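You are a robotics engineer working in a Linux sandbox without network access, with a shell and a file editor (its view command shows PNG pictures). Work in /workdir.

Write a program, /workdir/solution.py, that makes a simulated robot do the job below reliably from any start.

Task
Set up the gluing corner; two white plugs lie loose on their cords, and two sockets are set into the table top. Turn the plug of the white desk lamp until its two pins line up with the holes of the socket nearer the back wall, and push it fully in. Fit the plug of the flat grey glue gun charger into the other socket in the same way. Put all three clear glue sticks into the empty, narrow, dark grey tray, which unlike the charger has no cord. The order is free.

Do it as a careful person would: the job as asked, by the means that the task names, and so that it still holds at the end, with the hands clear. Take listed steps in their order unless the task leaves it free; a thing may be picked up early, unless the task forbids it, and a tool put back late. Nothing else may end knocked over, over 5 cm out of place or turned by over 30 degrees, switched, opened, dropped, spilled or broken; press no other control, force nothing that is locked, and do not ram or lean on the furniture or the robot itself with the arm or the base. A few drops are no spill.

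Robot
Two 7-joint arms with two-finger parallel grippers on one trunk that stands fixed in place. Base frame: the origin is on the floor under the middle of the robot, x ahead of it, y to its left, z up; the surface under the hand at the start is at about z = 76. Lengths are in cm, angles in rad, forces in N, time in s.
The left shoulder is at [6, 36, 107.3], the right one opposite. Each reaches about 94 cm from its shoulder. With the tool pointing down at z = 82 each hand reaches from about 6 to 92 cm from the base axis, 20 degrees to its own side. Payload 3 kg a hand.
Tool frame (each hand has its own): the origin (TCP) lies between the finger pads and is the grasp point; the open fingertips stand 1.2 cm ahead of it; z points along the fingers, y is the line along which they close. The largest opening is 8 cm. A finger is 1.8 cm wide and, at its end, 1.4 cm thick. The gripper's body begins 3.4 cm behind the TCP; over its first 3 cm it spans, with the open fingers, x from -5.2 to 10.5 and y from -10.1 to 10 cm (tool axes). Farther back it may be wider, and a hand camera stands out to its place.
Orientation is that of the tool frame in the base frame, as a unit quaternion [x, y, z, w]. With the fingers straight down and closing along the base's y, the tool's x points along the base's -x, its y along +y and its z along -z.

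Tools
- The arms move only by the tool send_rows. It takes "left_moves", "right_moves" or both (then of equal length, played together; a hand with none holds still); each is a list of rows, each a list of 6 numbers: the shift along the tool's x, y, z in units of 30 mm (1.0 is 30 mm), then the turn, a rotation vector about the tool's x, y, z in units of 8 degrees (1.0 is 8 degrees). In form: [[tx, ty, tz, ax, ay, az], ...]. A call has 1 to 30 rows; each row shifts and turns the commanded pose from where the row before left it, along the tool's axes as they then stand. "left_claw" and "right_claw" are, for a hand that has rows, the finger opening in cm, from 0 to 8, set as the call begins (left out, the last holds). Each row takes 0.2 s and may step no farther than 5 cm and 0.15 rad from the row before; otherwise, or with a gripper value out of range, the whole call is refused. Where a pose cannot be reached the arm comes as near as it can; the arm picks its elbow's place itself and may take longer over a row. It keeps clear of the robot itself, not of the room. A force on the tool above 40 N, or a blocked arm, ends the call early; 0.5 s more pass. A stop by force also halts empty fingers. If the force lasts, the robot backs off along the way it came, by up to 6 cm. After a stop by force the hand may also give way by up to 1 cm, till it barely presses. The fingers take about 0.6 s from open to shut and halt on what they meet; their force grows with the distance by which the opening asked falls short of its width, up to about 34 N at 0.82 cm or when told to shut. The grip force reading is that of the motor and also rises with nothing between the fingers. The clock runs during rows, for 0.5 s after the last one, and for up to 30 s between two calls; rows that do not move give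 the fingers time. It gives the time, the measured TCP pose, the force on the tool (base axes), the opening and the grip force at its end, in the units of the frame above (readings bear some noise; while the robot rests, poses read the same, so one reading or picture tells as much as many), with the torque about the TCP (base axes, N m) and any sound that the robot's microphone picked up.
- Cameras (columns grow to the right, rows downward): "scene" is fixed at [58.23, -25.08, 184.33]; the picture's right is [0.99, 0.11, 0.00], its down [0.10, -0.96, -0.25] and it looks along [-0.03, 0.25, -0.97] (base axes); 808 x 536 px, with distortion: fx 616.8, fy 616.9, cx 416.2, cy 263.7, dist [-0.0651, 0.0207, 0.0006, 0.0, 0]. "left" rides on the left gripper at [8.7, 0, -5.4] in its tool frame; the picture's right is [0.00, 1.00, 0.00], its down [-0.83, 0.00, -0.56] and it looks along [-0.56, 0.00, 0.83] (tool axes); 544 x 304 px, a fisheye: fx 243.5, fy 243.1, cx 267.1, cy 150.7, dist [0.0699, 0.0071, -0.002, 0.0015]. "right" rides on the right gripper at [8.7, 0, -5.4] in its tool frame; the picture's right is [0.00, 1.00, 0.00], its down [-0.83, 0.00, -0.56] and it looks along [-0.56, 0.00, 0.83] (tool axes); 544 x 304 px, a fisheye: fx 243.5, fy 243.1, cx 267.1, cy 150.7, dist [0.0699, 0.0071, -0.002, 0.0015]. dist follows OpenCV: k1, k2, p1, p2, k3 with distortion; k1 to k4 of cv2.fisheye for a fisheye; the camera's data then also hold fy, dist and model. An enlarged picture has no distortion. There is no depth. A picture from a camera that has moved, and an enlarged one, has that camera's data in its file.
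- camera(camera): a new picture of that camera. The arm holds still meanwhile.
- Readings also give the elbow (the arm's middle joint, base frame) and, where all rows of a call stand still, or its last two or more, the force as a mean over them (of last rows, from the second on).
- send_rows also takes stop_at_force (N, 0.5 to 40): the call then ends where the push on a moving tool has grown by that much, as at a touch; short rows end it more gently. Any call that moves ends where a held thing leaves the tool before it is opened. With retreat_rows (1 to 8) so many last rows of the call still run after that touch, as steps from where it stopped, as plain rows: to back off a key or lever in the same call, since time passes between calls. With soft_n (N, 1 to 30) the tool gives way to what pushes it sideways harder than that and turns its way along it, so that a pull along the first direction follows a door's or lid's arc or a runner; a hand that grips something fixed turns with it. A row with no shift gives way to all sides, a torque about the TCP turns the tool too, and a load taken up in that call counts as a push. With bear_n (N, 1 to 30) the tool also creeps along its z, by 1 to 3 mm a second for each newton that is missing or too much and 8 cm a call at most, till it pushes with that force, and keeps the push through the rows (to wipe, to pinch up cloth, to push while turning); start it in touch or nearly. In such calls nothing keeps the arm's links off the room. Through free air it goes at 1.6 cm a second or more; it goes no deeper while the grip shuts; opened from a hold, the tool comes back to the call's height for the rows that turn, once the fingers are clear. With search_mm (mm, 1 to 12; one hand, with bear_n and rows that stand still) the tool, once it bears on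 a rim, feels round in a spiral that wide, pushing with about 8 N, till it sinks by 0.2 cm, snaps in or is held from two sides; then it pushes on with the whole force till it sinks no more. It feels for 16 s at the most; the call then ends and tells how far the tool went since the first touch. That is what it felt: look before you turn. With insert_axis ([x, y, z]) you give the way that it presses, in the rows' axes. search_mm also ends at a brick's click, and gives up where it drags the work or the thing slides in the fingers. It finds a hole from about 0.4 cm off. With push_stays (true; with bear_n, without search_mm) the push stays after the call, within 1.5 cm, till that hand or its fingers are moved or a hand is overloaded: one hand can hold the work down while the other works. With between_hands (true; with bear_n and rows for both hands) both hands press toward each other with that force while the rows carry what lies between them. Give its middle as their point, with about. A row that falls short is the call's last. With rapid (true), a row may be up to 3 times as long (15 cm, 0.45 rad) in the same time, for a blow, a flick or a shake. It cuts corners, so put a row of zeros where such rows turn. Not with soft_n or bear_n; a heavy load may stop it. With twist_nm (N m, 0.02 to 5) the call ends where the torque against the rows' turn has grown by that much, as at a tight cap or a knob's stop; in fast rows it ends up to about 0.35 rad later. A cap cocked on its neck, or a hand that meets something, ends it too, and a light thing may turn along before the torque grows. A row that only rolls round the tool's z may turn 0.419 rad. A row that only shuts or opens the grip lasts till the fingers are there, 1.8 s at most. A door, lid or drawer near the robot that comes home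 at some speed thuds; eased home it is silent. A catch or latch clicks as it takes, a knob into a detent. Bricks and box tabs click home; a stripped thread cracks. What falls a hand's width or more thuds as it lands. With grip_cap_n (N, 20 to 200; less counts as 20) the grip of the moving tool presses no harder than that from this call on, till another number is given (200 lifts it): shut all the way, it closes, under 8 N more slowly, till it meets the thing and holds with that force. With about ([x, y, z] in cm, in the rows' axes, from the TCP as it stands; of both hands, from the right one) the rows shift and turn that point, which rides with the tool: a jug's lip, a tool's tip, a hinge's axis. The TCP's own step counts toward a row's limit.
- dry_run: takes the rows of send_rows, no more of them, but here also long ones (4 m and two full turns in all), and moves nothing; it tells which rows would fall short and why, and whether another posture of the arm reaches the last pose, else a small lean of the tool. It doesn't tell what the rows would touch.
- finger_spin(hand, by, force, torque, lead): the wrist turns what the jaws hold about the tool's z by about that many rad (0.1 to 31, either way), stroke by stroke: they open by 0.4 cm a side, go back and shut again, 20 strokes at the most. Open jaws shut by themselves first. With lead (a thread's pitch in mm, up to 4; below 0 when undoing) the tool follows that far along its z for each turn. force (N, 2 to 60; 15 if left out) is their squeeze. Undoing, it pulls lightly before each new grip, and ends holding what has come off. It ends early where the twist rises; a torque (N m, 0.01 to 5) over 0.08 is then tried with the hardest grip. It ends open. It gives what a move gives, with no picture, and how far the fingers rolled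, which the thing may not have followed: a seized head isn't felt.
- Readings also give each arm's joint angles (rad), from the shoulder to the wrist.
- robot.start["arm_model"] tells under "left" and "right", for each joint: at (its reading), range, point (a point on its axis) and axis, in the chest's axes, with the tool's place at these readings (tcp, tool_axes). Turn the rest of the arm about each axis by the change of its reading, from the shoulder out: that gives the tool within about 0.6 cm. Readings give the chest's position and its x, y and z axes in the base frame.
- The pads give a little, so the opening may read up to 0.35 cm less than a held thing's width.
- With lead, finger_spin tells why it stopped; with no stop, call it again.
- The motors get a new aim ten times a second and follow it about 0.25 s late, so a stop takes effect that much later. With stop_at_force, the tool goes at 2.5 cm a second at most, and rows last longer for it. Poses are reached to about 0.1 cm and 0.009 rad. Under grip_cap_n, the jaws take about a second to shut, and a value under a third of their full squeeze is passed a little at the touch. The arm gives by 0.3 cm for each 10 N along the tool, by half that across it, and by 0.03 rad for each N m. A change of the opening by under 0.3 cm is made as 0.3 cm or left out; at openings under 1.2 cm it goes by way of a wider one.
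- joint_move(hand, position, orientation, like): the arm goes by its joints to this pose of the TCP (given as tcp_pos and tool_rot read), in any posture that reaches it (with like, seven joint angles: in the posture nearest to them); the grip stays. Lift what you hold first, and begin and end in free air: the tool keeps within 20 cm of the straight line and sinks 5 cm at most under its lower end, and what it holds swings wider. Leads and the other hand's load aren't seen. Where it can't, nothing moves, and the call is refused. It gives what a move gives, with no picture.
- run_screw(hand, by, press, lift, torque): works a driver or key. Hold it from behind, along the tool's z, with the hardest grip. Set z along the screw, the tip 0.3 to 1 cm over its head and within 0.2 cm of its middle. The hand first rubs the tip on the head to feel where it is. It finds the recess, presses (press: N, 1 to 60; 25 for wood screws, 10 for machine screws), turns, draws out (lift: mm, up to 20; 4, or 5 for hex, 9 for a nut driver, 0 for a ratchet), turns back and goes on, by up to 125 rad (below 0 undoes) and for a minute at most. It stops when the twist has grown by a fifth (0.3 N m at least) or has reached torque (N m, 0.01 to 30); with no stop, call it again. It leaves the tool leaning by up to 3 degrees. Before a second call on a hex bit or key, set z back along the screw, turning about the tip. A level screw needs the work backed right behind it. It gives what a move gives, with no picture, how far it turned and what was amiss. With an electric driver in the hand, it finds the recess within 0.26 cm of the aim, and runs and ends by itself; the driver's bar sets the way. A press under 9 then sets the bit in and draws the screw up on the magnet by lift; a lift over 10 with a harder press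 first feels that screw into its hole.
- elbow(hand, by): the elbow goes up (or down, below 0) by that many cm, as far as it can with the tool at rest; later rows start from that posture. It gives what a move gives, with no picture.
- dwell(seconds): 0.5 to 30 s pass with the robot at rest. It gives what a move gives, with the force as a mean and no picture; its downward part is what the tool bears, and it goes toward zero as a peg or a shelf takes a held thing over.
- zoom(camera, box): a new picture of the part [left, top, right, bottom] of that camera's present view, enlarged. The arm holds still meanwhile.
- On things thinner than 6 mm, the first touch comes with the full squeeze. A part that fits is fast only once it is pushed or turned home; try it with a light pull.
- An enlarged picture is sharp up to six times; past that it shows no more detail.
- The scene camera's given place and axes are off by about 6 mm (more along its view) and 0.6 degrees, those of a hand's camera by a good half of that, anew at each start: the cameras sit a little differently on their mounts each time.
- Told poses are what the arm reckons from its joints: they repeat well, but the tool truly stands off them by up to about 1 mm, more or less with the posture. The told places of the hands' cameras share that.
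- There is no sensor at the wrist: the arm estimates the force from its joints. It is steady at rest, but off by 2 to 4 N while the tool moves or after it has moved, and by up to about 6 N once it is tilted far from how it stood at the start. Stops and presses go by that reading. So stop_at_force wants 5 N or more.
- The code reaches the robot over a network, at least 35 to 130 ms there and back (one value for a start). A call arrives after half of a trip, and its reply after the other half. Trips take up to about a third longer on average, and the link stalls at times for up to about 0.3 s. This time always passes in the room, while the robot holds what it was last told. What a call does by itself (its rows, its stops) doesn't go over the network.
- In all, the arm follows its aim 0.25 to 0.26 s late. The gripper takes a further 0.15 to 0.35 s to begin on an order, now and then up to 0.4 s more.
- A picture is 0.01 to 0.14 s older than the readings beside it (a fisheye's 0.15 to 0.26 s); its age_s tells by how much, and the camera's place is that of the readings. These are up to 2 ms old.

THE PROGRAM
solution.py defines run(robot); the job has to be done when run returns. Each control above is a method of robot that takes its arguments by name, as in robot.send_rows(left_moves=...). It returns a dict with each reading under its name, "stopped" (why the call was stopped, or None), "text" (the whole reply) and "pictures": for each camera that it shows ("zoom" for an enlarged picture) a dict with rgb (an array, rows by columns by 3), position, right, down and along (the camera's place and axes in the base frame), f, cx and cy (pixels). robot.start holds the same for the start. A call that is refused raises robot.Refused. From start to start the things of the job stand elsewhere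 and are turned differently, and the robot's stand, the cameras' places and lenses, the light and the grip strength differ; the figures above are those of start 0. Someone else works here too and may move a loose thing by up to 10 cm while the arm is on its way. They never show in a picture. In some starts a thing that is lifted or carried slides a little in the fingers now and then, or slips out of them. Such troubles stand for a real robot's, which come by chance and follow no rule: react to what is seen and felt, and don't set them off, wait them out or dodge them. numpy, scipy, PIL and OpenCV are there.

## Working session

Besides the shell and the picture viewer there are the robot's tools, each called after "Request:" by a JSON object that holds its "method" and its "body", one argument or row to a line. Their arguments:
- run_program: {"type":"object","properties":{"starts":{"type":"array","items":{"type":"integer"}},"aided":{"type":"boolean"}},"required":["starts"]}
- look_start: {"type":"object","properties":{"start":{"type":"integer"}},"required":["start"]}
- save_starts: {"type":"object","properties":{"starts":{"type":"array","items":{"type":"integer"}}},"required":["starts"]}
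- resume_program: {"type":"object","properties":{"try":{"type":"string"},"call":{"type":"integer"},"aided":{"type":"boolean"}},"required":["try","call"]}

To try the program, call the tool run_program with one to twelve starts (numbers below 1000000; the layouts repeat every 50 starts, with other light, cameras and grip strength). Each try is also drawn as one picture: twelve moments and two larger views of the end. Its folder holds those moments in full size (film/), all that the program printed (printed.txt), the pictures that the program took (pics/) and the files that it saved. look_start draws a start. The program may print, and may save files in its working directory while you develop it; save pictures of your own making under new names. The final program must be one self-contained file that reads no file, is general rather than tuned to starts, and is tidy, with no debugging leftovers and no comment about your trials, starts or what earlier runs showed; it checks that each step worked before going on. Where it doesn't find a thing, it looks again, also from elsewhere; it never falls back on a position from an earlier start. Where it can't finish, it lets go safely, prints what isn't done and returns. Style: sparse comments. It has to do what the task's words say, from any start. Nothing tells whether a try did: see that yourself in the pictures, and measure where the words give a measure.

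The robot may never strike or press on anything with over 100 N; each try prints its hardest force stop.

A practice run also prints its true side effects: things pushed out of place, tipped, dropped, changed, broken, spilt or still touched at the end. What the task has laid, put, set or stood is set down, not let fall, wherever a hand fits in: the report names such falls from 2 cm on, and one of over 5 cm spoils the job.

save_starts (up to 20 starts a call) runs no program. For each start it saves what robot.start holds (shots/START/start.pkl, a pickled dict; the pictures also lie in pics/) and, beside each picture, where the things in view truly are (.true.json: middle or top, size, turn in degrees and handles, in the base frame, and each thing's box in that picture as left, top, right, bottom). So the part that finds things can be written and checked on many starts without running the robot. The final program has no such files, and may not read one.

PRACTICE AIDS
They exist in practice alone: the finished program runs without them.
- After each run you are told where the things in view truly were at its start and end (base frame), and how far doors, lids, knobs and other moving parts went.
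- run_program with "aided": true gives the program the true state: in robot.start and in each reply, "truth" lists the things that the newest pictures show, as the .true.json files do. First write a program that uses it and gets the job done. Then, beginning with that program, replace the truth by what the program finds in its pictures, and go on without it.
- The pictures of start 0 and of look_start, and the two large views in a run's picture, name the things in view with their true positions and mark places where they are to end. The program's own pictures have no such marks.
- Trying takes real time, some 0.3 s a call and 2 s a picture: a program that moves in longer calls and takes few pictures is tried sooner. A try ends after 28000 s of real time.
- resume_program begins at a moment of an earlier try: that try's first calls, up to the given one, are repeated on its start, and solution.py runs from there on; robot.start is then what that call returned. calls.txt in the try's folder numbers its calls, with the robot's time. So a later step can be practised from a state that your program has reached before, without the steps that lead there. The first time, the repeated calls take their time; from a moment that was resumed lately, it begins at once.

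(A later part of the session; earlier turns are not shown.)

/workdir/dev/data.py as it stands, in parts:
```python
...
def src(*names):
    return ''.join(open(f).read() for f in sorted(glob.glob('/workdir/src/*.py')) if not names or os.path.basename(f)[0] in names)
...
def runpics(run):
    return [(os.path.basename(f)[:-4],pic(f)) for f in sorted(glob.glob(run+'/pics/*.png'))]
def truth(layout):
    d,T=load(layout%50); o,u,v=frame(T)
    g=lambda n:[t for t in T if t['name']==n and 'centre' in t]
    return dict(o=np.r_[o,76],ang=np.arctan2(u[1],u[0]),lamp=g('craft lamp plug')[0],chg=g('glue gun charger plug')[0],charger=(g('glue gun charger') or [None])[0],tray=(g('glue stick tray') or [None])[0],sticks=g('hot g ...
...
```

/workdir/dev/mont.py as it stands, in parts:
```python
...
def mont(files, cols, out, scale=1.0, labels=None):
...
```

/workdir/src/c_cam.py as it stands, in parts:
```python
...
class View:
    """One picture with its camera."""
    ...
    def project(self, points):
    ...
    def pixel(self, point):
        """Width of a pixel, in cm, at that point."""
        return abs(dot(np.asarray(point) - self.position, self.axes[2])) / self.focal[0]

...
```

View /workdir/dev/a.png

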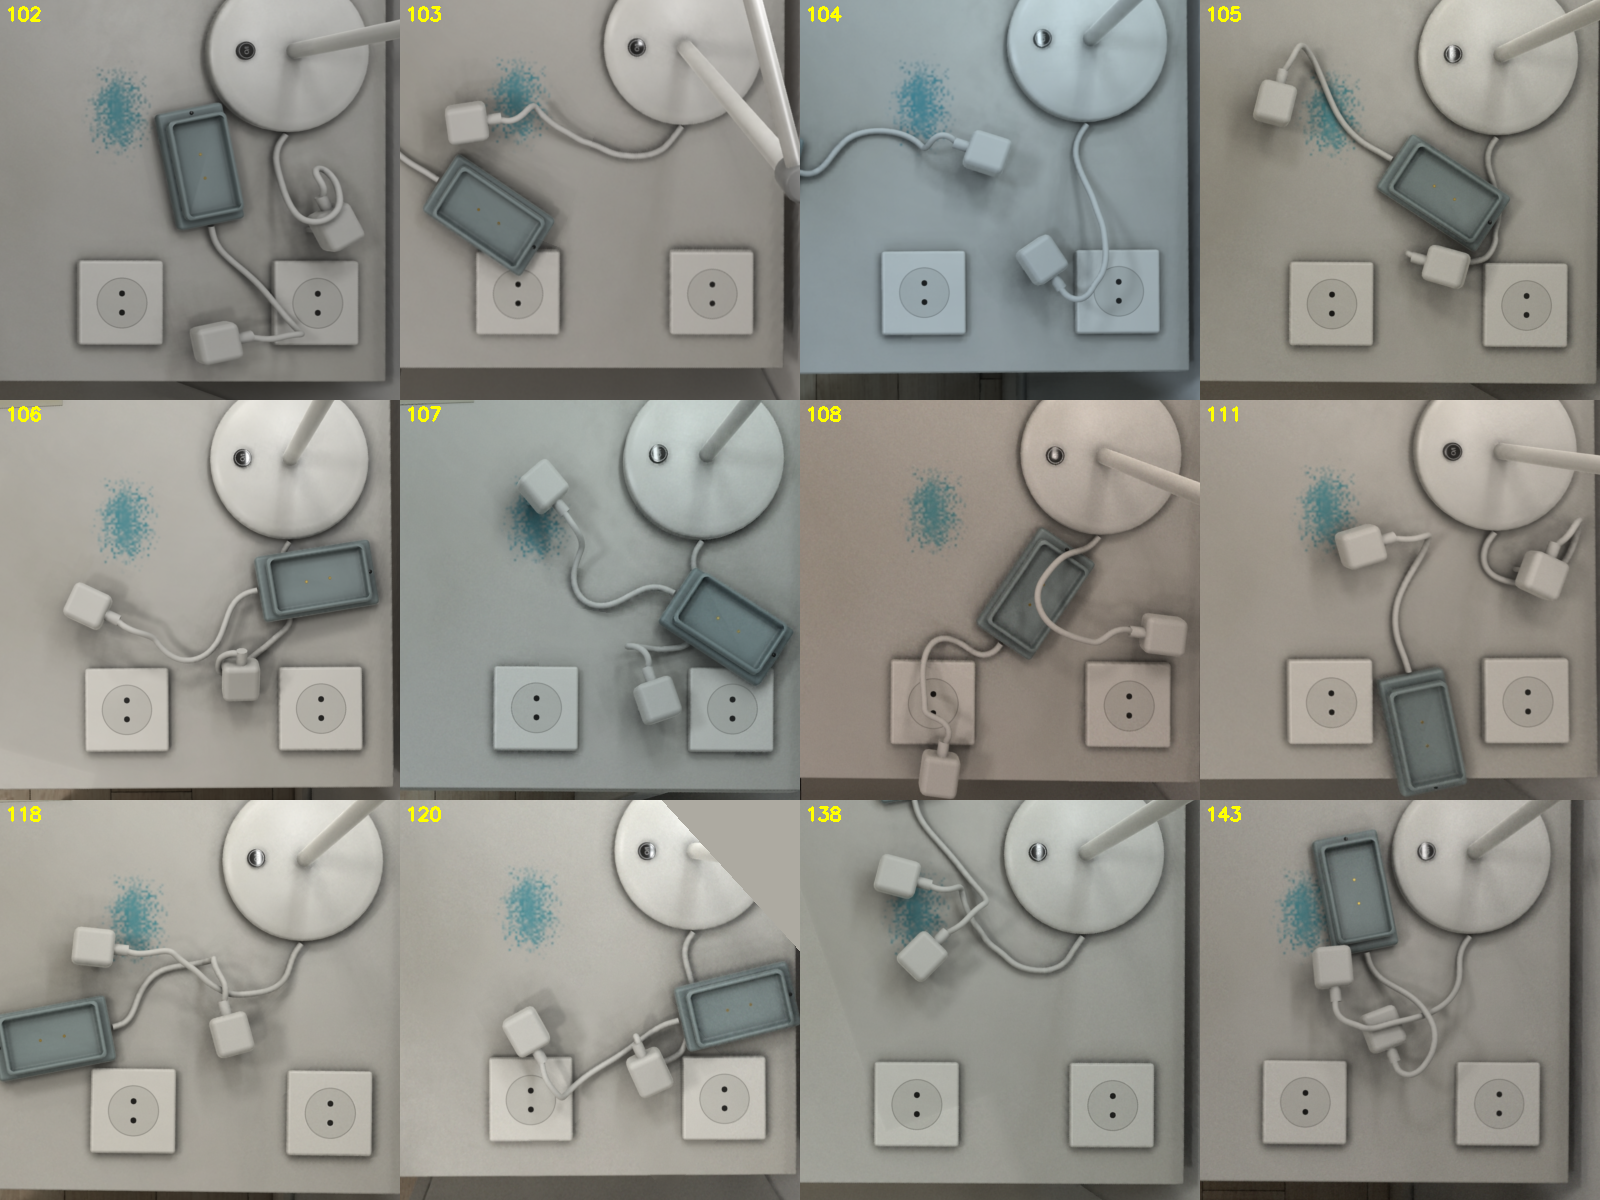

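```bash
cd /workdir && ls && wc -l src/*.py dev/*.py && nproc && free -g
```

```text
dev
pics
runs
shots
solution.py
src
start0
   83 src/a_geom.py
   85 src/b_kin.py
  110 src/c_cam.py
   84 dev/core0.py
   15 dev/data.py
   46 dev/e1.py
   27 dev/e2.py
   35 dev/e3.py
   34 dev/e4.py
   24 dev/kin0.py
   35 dev/lib.py
    6 dev/mm.py
   13 dev/mont.py
  597 total
2
               total        used        free      shared  buff/cache   available
Mem:               3           0           3           0           0           3
Swap:              0           0           0
```

```bash
cd /workdir && cat src/a_geom.py src/b_kin.py src/c_cam.py
```

```text
"""Gluing corner: plug in the lamp and the charger, and put the glue sticks into their tray."""

import itertools

import cv2
import numpy as np
from scipy import ndimage, optimize
from scipy.spatial.transform import Rotation

UP = np.array([0.0, 0.0, 1.0])
DOWN_TOOL = np.diag([1.0, -1.0, -1.0])
TABLE_Z = 76.0


# ---------------------------------------------------------------- geometry

def unit(a):
    a = np.asarray(a, float)
    return a / np.maximum(np.linalg.norm(a, axis=-1, keepdims=True), 1e-12)


def norm(a):
    return np.linalg.norm(a, axis=-1)


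def dot(a, b):
    return (a * b).sum(-1)


def wrap(angle, period=2 * np.pi):
    return (angle + period / 2) % period - period / 2


def heading(angle):
    return np.stack([np.cos(angle), np.sin(angle), 0 * angle], -1)


def bearing(v):
    return np.arctan2(v[..., 1], v[..., 0])


def rot(v):
    v = np.asarray(v, float)
    return Rotation.from_rotvec(v.reshape(-1, 3)).as_matrix().reshape(v.shape + (3,))


def rotvec(R):
    return Rotation.from_matrix(R.reshape(-1, 3, 3)).as_rotvec().reshape(R.shape[:-1])


def turned(R, v):
    return (R @ np.asarray(v, float)[..., None])[..., 0]


def inv(R):
    return np.swapaxes(R, -1, -2)


def yawed(angle):
    return rot(np.multiply.outer(angle, UP))


def tool_frame(azimuth, pitch=0.0):
    """Tool x points along azimuth; the fingers lean that way by pitch."""
    return yawed(azimuth) @ rot(np.multiply.outer(pitch, [0, -1.0, 0])) @ DOWN_TOOL


def swing_twist(R):
    """Splits a tool frame into its lean (a level rotation vector) and its azimuth."""
    z = R[..., 2]
    swing = unit(np.cross(-UP, z)) * np.arccos(np.clip(-z[..., 2], -1, 1))[..., None]
    return swing, bearing((rot(-swing) @ R)[..., 0])


def from_swing_twist(swing, azimuth):
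    return rot(swing) @ yawed(azimuth) @ DOWN_TOOL


def box_distance(points, half):
    d = np.abs(points) - half
    return norm(np.maximum(d, 0)) + np.minimum(d.max(-1), 0)


# ---------------------------------------------------------------- arm model

class Chain:
    """Kinematics of one arm, for whole batches of postures."""

    def __init__(self, model, chest):
        self.zero = np.array(model["at"])
        self.low, self.high = np.array(model["range"]).T
        self.points = np.array(model["point"]) + chest
        self.axes = unit(model["axis"])
        self.tcp = np.array(model["tcp"]) + chest
        self.frame = Rotation.from_matrix(np.array(model["tool_axes"]).T).as_matrix()
        self.shoulder = self.points[1]
        cross = np.cross(self.axes[:, None], np.eye(3)).transpose(0, 2, 1)
        self.cross, self.cross2 = cross, cross @ cross

    def forward(self, q):
        R, t = np.tile(np.eye(3), (len(q), 1, 1)), np.zeros((len(q), 3))
        sin, cos = np.sin(q - self.zero), np.cos(q - self.zero)
        points, axes = [], []
        for i in range(7):
            points.append(R @ self.points[i] + t)
            axes.append(R @ self.axes[i])
            R = R @ (np.eye(3) + sin[:, i, None, None] * self.cross[i]
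                     + (1 - cos[:, i, None, None]) * self.cross2[i])
            t = points[-1] - R @ self.points[i]
        return R @ self.tcp + t, R @ self.frame, np.stack(points, 1), np.stack(axes, 1)

    def track(self, q, p, R, rounds=3):
        """Least-change joint steps toward a pose, as the arm itself takes them."""
        low, high = self.low + 0.03, self.high - 0.03
        low[3] = 0.47
        for k in range(rounds + 1):
            now_p, now_R, points, axes = self.forward(q)
            slip = np.cross(now_R, R, axis=1).sum(2) / 2
            error = np.concatenate([(p - now_p) / 100, slip], 1)
            if k == rounds:
                return q, np.maximum(norm(p - now_p), 20 * norm(slip))
            J = inv(np.concatenate([np.cross(axes, now_p[:, None] - points) / 100, axes], 2))
            for _ in range(2):
                solved = np.linalg.solve(J @ inv(J) + 2e-5 * np.eye(6), error[..., None])
                step = (inv(J) @ solved)[..., 0]
                free = ((q > low) | (step > 0)) & ((q < high) | (step < 0))
                if free.all():
                    break
                J = J * free[:, None]
            step *= np.minimum(1, 0.25 / (np.abs(step).max(1, keepdims=True) + 1e-9))
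            q = np.clip(q + step, low, high)

    def spare_reach(self, p, R):
        """How much farther the arm could stretch with the tool at this pose."""
        z = R[..., 2]
        d = self.shoulder - p + 20.7 * z
        along = dot(d, z)
        return 71.95 - np.hypot(along, norm(d - along[..., None] * z) - 8.8)

    def links(self, q):
        """Spheres (centres, radii) that cover the arm from the shoulder to the flange."""
        p, R, points, axes = self.forward(q)
        shoulder, upper, elbow, wrist = (points[:, i] for i in (1, 2, 3, 5))
        fore = axes[:, 4] * np.sign(dot(axes[:, 4], wrist - elbow))[:, None]
        side, z = axes[:, 5], R[..., 2]
        balls = [(shoulder + f * (upper - shoulder), 6.5) for f in (0.3, 0.55, 0.8)]
        balls += [(elbow + s * axes[:, 3], 6.2) for s in (-5, 0, 5)]
        balls += [(wrist - s * fore, 5.8) for s in (32, 27, 22)]
        balls += [(wrist - s * fore + 8 * side, r) for s, r in ((19, 3.6), (14, 3.4), (9, 3.8), (4, 4.4))]
        balls += [(wrist + s * side, 5.0) for s in (0, 4, 7.5)]
        balls += [(p - s * z, 4.7) for s in (13, 16.5, 20.7, 24.5)]
        return np.stack([c for c, _ in balls], 1), np.array([r for _, r in balls])


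def hand_spheres(gap):
    """Spheres (centres in the tool frame, radii) that cover the hand, its camera and fingers."""
    balls = [(x, y, z, 1.2) for y in (-9, -6.8, -4.5, -2.2, 0, 2.2, 4.5, 6.8, 9)
             for z, w in ((-4.7, 0.8), (-7.2, 1.0), (-9.5, 1.6)) for x in (-w, w)]
    balls += [(x, y, z, 0.6) for x in (-4.7, -3.2) for y in (-1.4, 0, 1.4) for z in (-5.0, -6.4, -7.8)]
    balls += [(9.1, 0, -6.7, 2.2), (6.3, 0, -8.3, 1.0), (-4.6, 4.6, -12.6, 2.8), (-4.6, -4.6, -12.6, 1.0)]
    body = len(balls)
    for s in (-1, 1):
        balls += [(x, s * (gap / 2 + y), z, 0.4) for x in (-0.5, 0.5) for y in (0.4, 1.0) for z in (0.8, 0)]
        balls += [(0, s * (gap / 2 + y), z, r) for y, z, r in ((1.2, -1.2, 0.95), (1.8, -2.5, 1.05))]
    balls = np.array(balls)
    return balls[:, :3], balls[:, 3], body


# ---------------------------------------------------------------- pictures

class View:
    """One picture with its camera."""

    def __init__(self, data):
        self.rgb = data.get("rgb")
        self.position = np.array(data["position"], float)
        axes = np.array([data["right"], data["down"], data["along"]], float)
        self.axes = Rotation.from_matrix(axes).as_matrix()
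        self.focal = np.array([data["f"], data.get("fy", data["f"])])
        self.centre = np.array([data["cx"], data["cy"]])
        self.model, self.dist = data.get("model"), data.get("dist")
        self.size = np.array(self.rgb.shape[1::-1])
        self.cache = {}

    def corrected(self, shift, turn):
        """Applies a mounting error, given in the camera's own axes."""
        self.position = self.position + shift @ self.axes
        self.axes = rot(-turn) @ self.axes
        return self

    def project(self, points):
        x, y, z = np.moveaxis((np.asarray(points, float) - self.position) @ self.axes.T, -1, 0)
        k = self.dist
        if self.model == "fisheye":
            r = np.maximum(np.hypot(x, y), 1e-9)
            t = np.arctan2(r, z)
            scale = t * (1 + k[0] * t ** 2 + k[1] * t ** 4 + k[2] * t ** 6 + k[3] * t ** 8) / r
            a, b = x * scale, y * scale
        else:
            z = np.maximum(z, 1e-3)
            a, b = x / z, y / z
            if self.model == "radial":
                r2 = np.minimum(a * a + b * b, 2.5)
                gain = 1 + k[0] * r2 + k[1] * r2 ** 2 + k[4] * r2 ** 3
                a, b = (a * gain + 2 * k[2] * a * b + k[3] * (r2 + 2 * a * a),
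                        b * gain + k[2] * (r2 + 2 * b * b) + 2 * k[3] * a * b)
        return np.stack([a, b], -1) * self.focal + self.centre

    def shows(self, points, border=2):
        px = self.project(points)
        return ((px > border) & (px < self.size - 1 - border)).all(-1)

    def pixel(self, point):
        """Width of a pixel, in cm, at that point."""
        return abs(dot(np.asarray(point) - self.position, self.axes[2])) / self.focal[0]

    def at_height(self, points, z):
        """Where the sight lines through these points meet the height z."""
        ray = np.asarray(points, float) - self.position
        return self.position + ray * ((z - self.position[2]) / ray[..., 2])[..., None]

    def log_grey(self, blur):
        blur = round(max(blur, 0.7), 1)
        if blur not in self.cache:
            grey = cv2.GaussianBlur(self.rgb.astype(np.float32).mean(2), (0, 0), blur)
            self.cache[blur] = np.log(grey + 6)
        return self.cache[blur]


def sample(image, px):
    px = np.asarray(px)
    flat = ndimage.map_coordinates(image, px.reshape(-1, 2).T[::-1], order=1, mode="nearest")
    return flat.reshape(px.shape[:-1])


class TopView:
    """Pictures redrawn as seen from straight above, on the level plane through origin."""

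    def __init__(self, views, origin, angle, x_range, y_range, step):
        self.origin, self.step, self.angle = np.asarray(origin, float), step, angle
        self.axes = yawed(angle).T[:2]
        self.corner = np.array([x_range[0], y_range[0]])
        self.eye = views[0].position
        xs, ys = np.arange(*x_range, step), np.arange(*y_range, step)
        points = self.origin + xs[None, :, None] * self.axes[0] + ys[:, None, None] * self.axes[1]
        total = np.zeros(points.shape, np.float32)
        weight = np.zeros(points.shape[:2], np.float32)
        for view in views:
            px = view.project(points).astype(np.float32)
            inset = np.minimum(px, view.size - 1 - px).min(-1)
            if inset.max() <= 1:
                continue
            pixel = view.pixel(points[inset > 1].mean(0))
            rgb = view.rgb.astype(np.float32)
            if step > 1.3 * pixel:
                rgb = cv2.GaussianBlur(rgb, (0, 0), 0.45 * step / pixel)
            part = cv2.remap(rgb, px[..., 0], px[..., 1], cv2.INTER_LINEAR)
            share = (np.clip((inset - 1) / 25, 0, 1) / pixel ** 4).astype(np.float32)
            total += part * share[..., None]
            weight += share
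        self.seen = weight > 0
        self.rgb = total / np.maximum(weight, 1e-9)[..., None]
        self.rgb[~self.seen] = np.median(self.rgb[self.seen], axis=0) if self.seen.any() else 1
        self.grey = np.log(self.rgb.mean(2) + 6)

    def world(self, px):
        return self.origin + (np.asarray(px, float) * self.step + self.corner) @ self.axes

    def pixels(self, points):
        """Where points show in this view, their height above its plane allowed for."""
        ray = np.asarray(points, float) - self.eye
        on_plane = self.eye + ray * ((self.origin[2] - self.eye[2]) / ray[..., 2])[..., None]
        return ((on_plane - self.origin) @ self.axes.T - self.corner) / self.step

    def blurred(self, cm):
        return cv2.GaussianBlur(self.grey, (0, 0), cm / self.step)
```

```bash
cd /workdir && cat dev/lib.py dev/data.py dev/core0.py dev/e4.py dev/mont.py dev/mm.py
```

```text
import json, pickle, numpy as np, cv2
def load(i):
    d=pickle.load(open(f'/workdir/shots/{i}/start.pkl','rb'))
    T={}
    for c in ['scene','left','right']:
        for t in json.load(open(f'/workdir/shots/{i}/pics/000_{c}.true.json'))['things']:
            key=(t['name'],tuple(t.get('centre',t.get('top'))))
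            T[key]=t
    return d,list(T.values())
def project(p,P):
    P=np.asarray(P,float)
    d=P-np.asarray(p['position'])
    x=d@np.asarray(p['right']); y=d@np.asarray(p['down']); z=d@np.asarray(p['along'])
    m=p.get('model')
    k=p.get('dist')
    if m=='fisheye':
        r=np.hypot(x,y); th=np.arctan2(r,z)
        td=th*(1+k[0]*th**2+k[1]*th**4+k[2]*th**6+k[3]*th**8)
        s=td/np.maximum(r,1e-9); a=x*s; b=y*s
    else:
        a=x/z; b=y/z
        if m=='radial':
            r2=a*a+b*b; g=1+k[0]*r2+k[1]*r2**2+k[4]*r2**3
            a,b=a*g+2*k[2]*a*b+k[3]*(r2+2*a*a), b*g+k[2]*(r2+2*b*b)+2*k[3]*a*b
    return np.stack([p['f']*a+p['cx'],p.get('fy',p['f'])*b+p['cy']],-1)
def frame(T):
    s=sorted([t for t in T if t['name']=='socket'],key=lambda t:t['centre'][0])
    a=np.array(s[0]['centre'][:2]); b=np.array(s[1]['centre'][:2])
    u=(b-a)/np.linalg.norm(b-a); v=np.array([-u[1],u[0]])
    return b,u,v
def topview(p,o,u,v,ur,vr,res,z=76):
    U,V=np.meshgrid(np.arange(ur[1],ur[0],-res),np.arange(vr[1],vr[0],-res),indexing='ij')
    P=np.dstack([o[0]+U*u[0]+V*v[0],o[1]+U*u[1]+V*v[1],np.full_like(U,z)])
    q=project(p,P).astype(np.float32)
    return cv2.remap(p['rgb'][...,::-1],q[...,0],q[...,1],cv2.INTER_CUBIC)
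import sys,glob,json,os; sys.path.insert(0,'/workdir/dev')
from lib import load,frame
from mont import mont
def src(*names):
    return ''.join(open(f).read() for f in sorted(glob.glob('/workdir/src/*.py')) if not names or os.path.basename(f)[0] in names)
import cv2, numpy as np
def pic(f):
    d=json.load(open(f[:-4]+'.json')); d['rgb']=cv2.imread(f)[...,::-1].copy(); return d
def runpics(run):
    return [(os.path.basename(f)[:-4],pic(f)) for f in sorted(glob.glob(run+'/pics/*.png'))]
def truth(layout):
    d,T=load(layout%50); o,u,v=frame(T)
    g=lambda n:[t for t in T if t['name']==n and 'centre' in t]
    return dict(o=np.r_[o,76],ang=np.arctan2(u[1],u[0]),lamp=g('craft lamp plug')[0],chg=g('glue gun charger plug')[0],charger=(g('glue gun charger') or [None])[0],tray=(g('glue stick tray') or [None])[0],sticks=g('hot glue stick'),start=d)
def u8(x,lo,hi): return np.clip((x-lo)/(hi-lo)*255,0,255).astype(np.uint8)
import numpy as np, pickle, time, cv2
from scipy.spatial.transform import Rotation as Rot
UP=np.array([0.,0,1])
def unit(a):
    a=np.asarray(a,float); return a/np.linalg.norm(a)
def rotv(v): return Rot.from_rotvec(v).as_matrix()
def logm(R): return Rot.from_matrix(R).as_rotvec()
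def dirv(deg): return np.array([np.cos(np.radians(deg)),np.sin(np.radians(deg)),0])
def tool(xdir,pitch=0):
    "tool x along xdir (horizontal), fingers leaning toward xdir by pitch degrees"
    t=np.radians(pitch); x=unit(xdir)
    z=np.sin(t)*x-np.cos(t)*UP; xx=np.cos(t)*x+np.sin(t)*UP
    return np.column_stack([xx,np.cross(z,xx),z])
def project(p,P):
    P=np.asarray(P,float)
    d=P-np.asarray(p['position'])
    x=d@np.asarray(p['right']); y=d@np.asarray(p['down']); z=d@np.asarray(p['along'])
    m=p.get('model'); k=p.get('dist')
    if m=='fisheye':
        r=np.hypot(x,y); th=np.arctan2(r,z)
        td=th*(1+k[0]*th**2+k[1]*th**4+k[2]*th**6+k[3]*th**8)
        s=td/np.maximum(r,1e-9); a=x*s; b=y*s
    else:
        a=x/z; b=y/z
        if m=='radial':
            r2=a*a+b*b; g=1+k[0]*r2+k[1]*r2**2+k[4]*r2**3
            a,b=a*g+2*k[2]*a*b+k[3]*(r2+2*a*a), b*g+k[2]*(r2+2*b*b)+2*k[3]*a*b
    return np.stack([p['f']*a+p['cx'],p.get('fy',p['f'])*b+p['cy']],-1)
class Rig:
    def __init__(s,robot):
        s.robot=robot; s.st=dict(robot.start); s.truth=robot.start.get('truth'); s.n=0
        s.lens={c:dict(p) for c,p in robot.start.get('pictures',{}).items()}
    def pose(s,h): return np.array(s.st[h+'_tcp_pos']),Rot.from_quat(s.st[h+'_tool_rot']).as_matrix()
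    def call(s,name,**k):
        r=getattr(s.robot,name)(**k)
        if 'clock' in r: s.st.update(r)
        if r.get('truth'): s.truth=r['truth']
        return r
    def say(s,h,tag,r=None):
        st=s.st
        print(f"[{st['clock']}] {tag}: p {st[h+'_tcp_pos']} F {st.get(h+'_mean force') if r and h+'_mean force' in r else st[h+'_ft_force']} T {st[h+'_wrist_torque']} gap {st[h+'_finger_gap']}", (r['stopped'] or '')[:90] if r else '')
        if r:
            ex=[l[:150] for l in r['text'].split('\n') if not l.startswith(('left_','right_','chest','clock','right joints','left joints','stopped in'))]
            if ex: print('     ',ex)
    def rows(s,h,p,R,step=4.0,turn=0.13,w=None):
        p0,R0=s.pose(h)
        if w is None: w=logm(R0.T@R)
        n=int(max(1,np.ceil(np.linalg.norm(p-p0)/step),np.ceil(np.linalg.norm(w)/turn)))
        out=[]
        for k in range(n):
            Rk=R0@rotv(w*k/n)
            out.append(list(np.r_[Rk.T@(p-p0)/n/3,np.degrees(w/n)/8]))
        return [[float(x) for x in r] for r in out]
    def go(s,h,p,R=None,claw=None,step=4.0,turn=0.13,w=None,tag='go',**k):
        p=np.asarray(p,float)
        if R is None: R=s.pose(h)[1]
        rows=s.rows(h,p,R,step,turn,w)
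        if claw is not None: k[h+'_claw']=claw
        for i in range(0,len(rows),30):
            r=s.call('send_rows',**{h+'_moves':rows[i:i+30]},**k)
            if r['stopped']: break
        pp,RR=s.pose(h)
        s.say(h,f"{tag} err {np.round(pp-p,2)} {np.degrees(np.linalg.norm(logm(RR.T@R))):.1f}deg",r)
        return r
    def grip(s,h,claw,**k):
        r=s.call('send_rows',**{h+'_moves':[[0]*6],h+'_claw':claw},**k); s.say(h,f'grip {claw}',r); return r
    def snap(s,c): return s.call('camera',camera=c)['pictures'][c]
    def cam(s,c):
        p=dict(s.lens[c])
        if c!='scene':
            t,R=s.pose(c)
            p['position']=t+R@[8.66,0,-5.35]; p['right']=R[:,1]; p['down']=R@[-0.827,0,-0.5622]; p['along']=R@[-0.5622,0,0.827]
        return p
    def zoom(s,c,P,half):
        u,v=project(s.cam(c),P)
        a=1.5 if c=='scene' else 1
        W,H=(808,536) if c=='scene' else (544,304)
        u=np.clip(u,half*a,W-half*a); v=np.clip(v,half,H-half)
        return s.call('zoom',camera=c,box=[int(u-half*a),int(v-half),int(u+half*a),int(v+half)])['pictures']['zoom']
    def true(s,name):
        return [t for t in s.truth if t['name']==name and 'centre' in t]
    def tell(s,P):
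        s.zoom('scene',P,45)
        print('    TRUE',[(t['name'][-12:],t['centre'],t['yaw'],t['tilt']) for t in s.truth if 'centre' in t and (t['name'].endswith('plug') or t['name'].endswith('charger'))])
def run(robot):
    g=Rig(robot)
    so=sorted(g.true('socket'),key=lambda t:t['centre'][0]); near=np.array(so[0]['centre']); far=np.array(so[1]['centre'])
    plugs=g.true('glue gun charger plug')[:1]+g.true('craft lamp plug')[:1]
    u=unit(far-near); v=np.cross(UP,u)
    rows={}
    for h,sg in (('left',1),('right',-1)):
        rows[h]=g.rows(h,np.array([40,48*sg,106.]),tool(dirv(180+sg*15)),step=3)
    n=max(len(r) for r in rows.values())
    g.call('send_rows',**{h+'_moves':r+[[0]*6]*(n-len(r)) for h,r in rows.items()})
    sc=g.snap('scene')
    U,V=np.meshgrid(np.arange(-77,9,2.),np.arange(-11,63,2.)); k=(U<-34)|(V<34)
    G=far+U[k][:,None]*u+V[k][:,None]*v
    px=project(sc,G); px=px[(px[:,0]>0)&(px[:,0]<808)&(px[:,1]>0)&(px[:,1]<536)]
    dist=(G.mean(0)-sc['position'])@sc['along']
    side=min(536,539*0.075*sc['f']/dist)*np.array([1.5,1])
    lo,hi=np.maximum(px.min(0)-4,0),np.minimum(px.max(0)+4,[808,536])
    n=np.ceil((hi-lo)/side).astype(int); sz=(hi-lo)/n
    for i in range(n[0]):
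        for j in range(n[1]):
            a=lo+sz*[i,j]; b=a+sz
            if ((px>a)&(px<b)).all(1).any():
                a=np.maximum(a-4,0); b=np.minimum(b+4,[808,536])
                r=g.call('zoom',camera='scene',box=[int(x) for x in (*a,*b)])
    for t in plugs:
        c=project(sc,t['centre']); hb=np.array([67,45]); c=np.clip(c,hb,[808-67,536-45])
        r=g.call('zoom',camera='scene',box=[int(x) for x in (*(c-hb),*(c+hb))])
    sti=[np.array(t['centre']) for t in robot.start['truth'] if t['name']=='hot glue stick']
    c=min(sti,key=lambda c:np.hypot(c[0]-45,c[1]+10))
    az=np.arctan2(c[1]+36,c[0]-6)
    R=tool(dirv(np.degrees(az)+180))
    g.say=lambda *a:None
    g.go('right',c+[0,0,12],R,claw=4)
    g.zoom('right',c,130)
import sys, cv2, numpy as np
def mont(files, cols, out, scale=1.0, labels=None):
    ims=[cv2.imread(f) if isinstance(f,str) else f for f in files]
    ims=[cv2.resize(i,None,fx=scale,fy=scale,interpolation=cv2.INTER_AREA if scale<1 else cv2.INTER_CUBIC) for i in ims]
    h=max(i.shape[0] for i in ims); w=max(i.shape[1] for i in ims)
    rows=(len(ims)+cols-1)//cols
    o=np.zeros((rows*h,cols*w,3),np.uint8)
    for k,i in enumerate(ims):
        if i.ndim==2: i=cv2.cvtColor(i,cv2.COLOR_GRAY2BGR)
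        i=i.copy()
        if labels: cv2.putText(i,str(labels[k]),(5,20),0,0.6,(0,255,255),2)
        o[k//cols*h:k//cols*h+i.shape[0],k%cols*w:k%cols*w+i.shape[1]]=i
    cv2.imwrite(out,o)
import sys,glob; sys.path.insert(0,'/workdir/dev')
from mont import mont
run=glob.glob(f'/workdir/runs/{sys.argv[1]}*')[0]
cols=int(sys.argv[2]); sc=float(sys.argv[3]); ids=sys.argv[4:]
f=[glob.glob(f'{run}/pics/{int(i):03d}_*.png')[0] for i in ids]
mont(f,cols,'/workdir/dev/a.png',sc,ids)
```

View /workdir/start0/pics/000_scene.png

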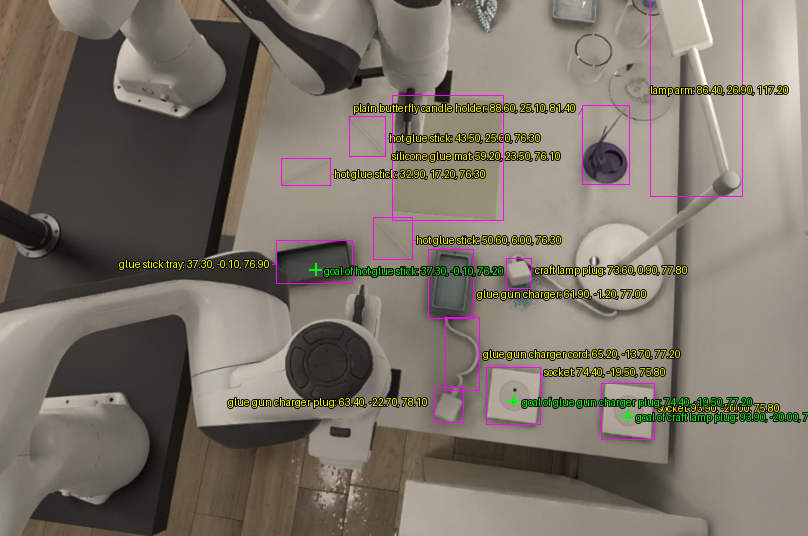

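```bash
cd /workdir && ls runs runs/009_start102/pics && python3 - <<'E'
import sys; sys.path.insert(0,'dev')
from data import *
import glob
fs=[sorted(glob.glob(r+'/pics/*.png'))[-1] for r in sorted(glob.glob('runs/009_*'))]
mont(fs,4,'dev/a.png',0.7,[f.split('/')[1][-3:] for f in fs])
E
```

```text
runs:
004_start0
005_start0
006_start0
007_start0
008_start100
008_start101
009_start102
009_start103
009_start104
009_start105
009_start106
009_start107
009_start108
009_start111
009_start118
009_start120
009_start138
009_start143

runs/009_start102/pics:
000_left.json
000_left.png
000_right.json
000_right.png
000_scene.json
000_scene.png
002_scene.json
002_scene.png
003_zoom.json
003_zoom.png
004_zoom.json
004_zoom.png
005_zoom.json
005_zoom.png
006_zoom.json
006_zoom.png
007_zoom.json
007_zoom.png
008_zoom.json
008_zoom.png
009_zoom.json
009_zoom.png
010_zoom.json
010_zoom.png
012_zoom.json
012_zoom.png
```

View /workdir/dev/a.png

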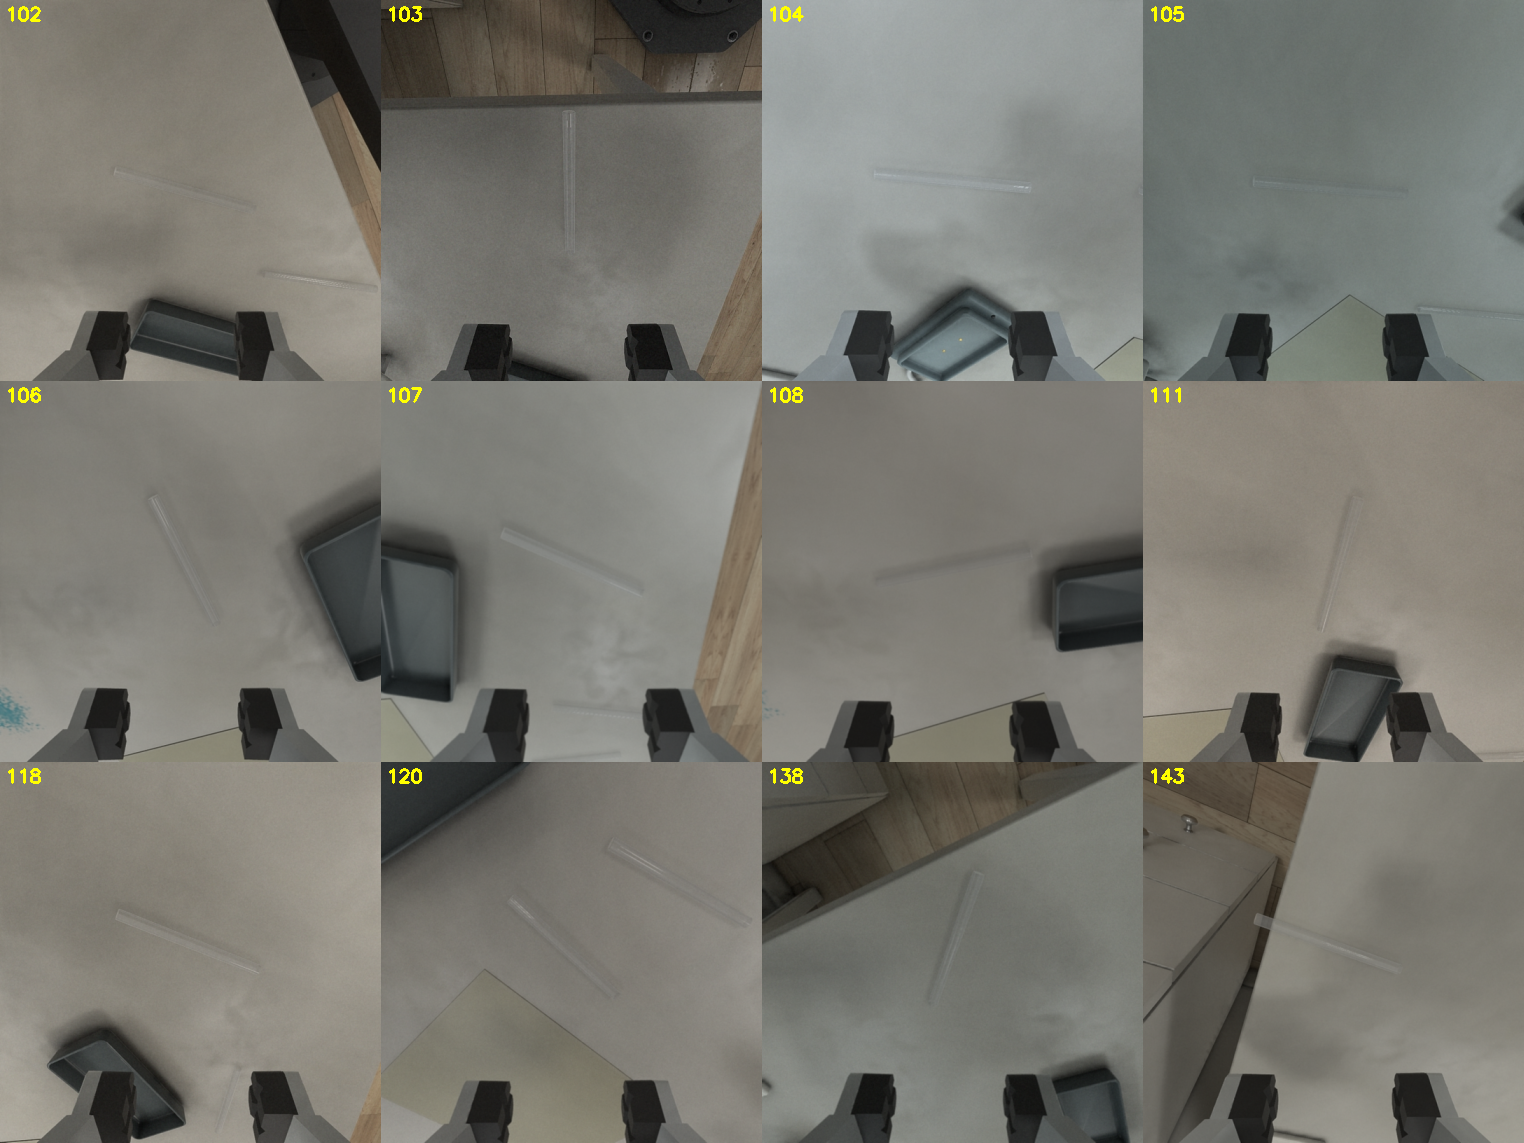

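```bash
cd /workdir && python3 - <<'E'
import sys; sys.path.insert(0,'dev')
from data import *
exec(src('a','c'))
ims=[];lab=[]
for r in sorted(glob.glob('runs/009_*')):
    P=runpics(r); s=int(r[-3:]); T=truth(s)
    for (n,p),key in zip(P[-3:-1],('chg','lamp')):
        v=View(p); c=np.array(T[key]['centre']); px=v.project(c); h=5.0/v.pixel(c)
        M=np.array([[h/130,0,px[0]-h],[0,h/130,px[1]-h]])
        ims.append(cv2.warpAffine(p['rgb'][...,::-1],M,(260,260),flags=cv2.WARP_INVERSE_MAP|cv2.INTER_CUBIC)); lab.append(f"{s}{key[0]} t{T[key]['tilt']}")
mont(ims,6,'dev/a.png',1,lab)
print(T['lamp'])
E
```

```text
{'name': 'craft lamp plug', 'centre': [79.7, -10.5, 78.1], 'size': [3.6, 4.0, 4.3], 'yaw': -1.0, 'tilt': 1, 'foot_top_z': [76.0, 80.3], 'box': [340, 216, 358, 240]}
```

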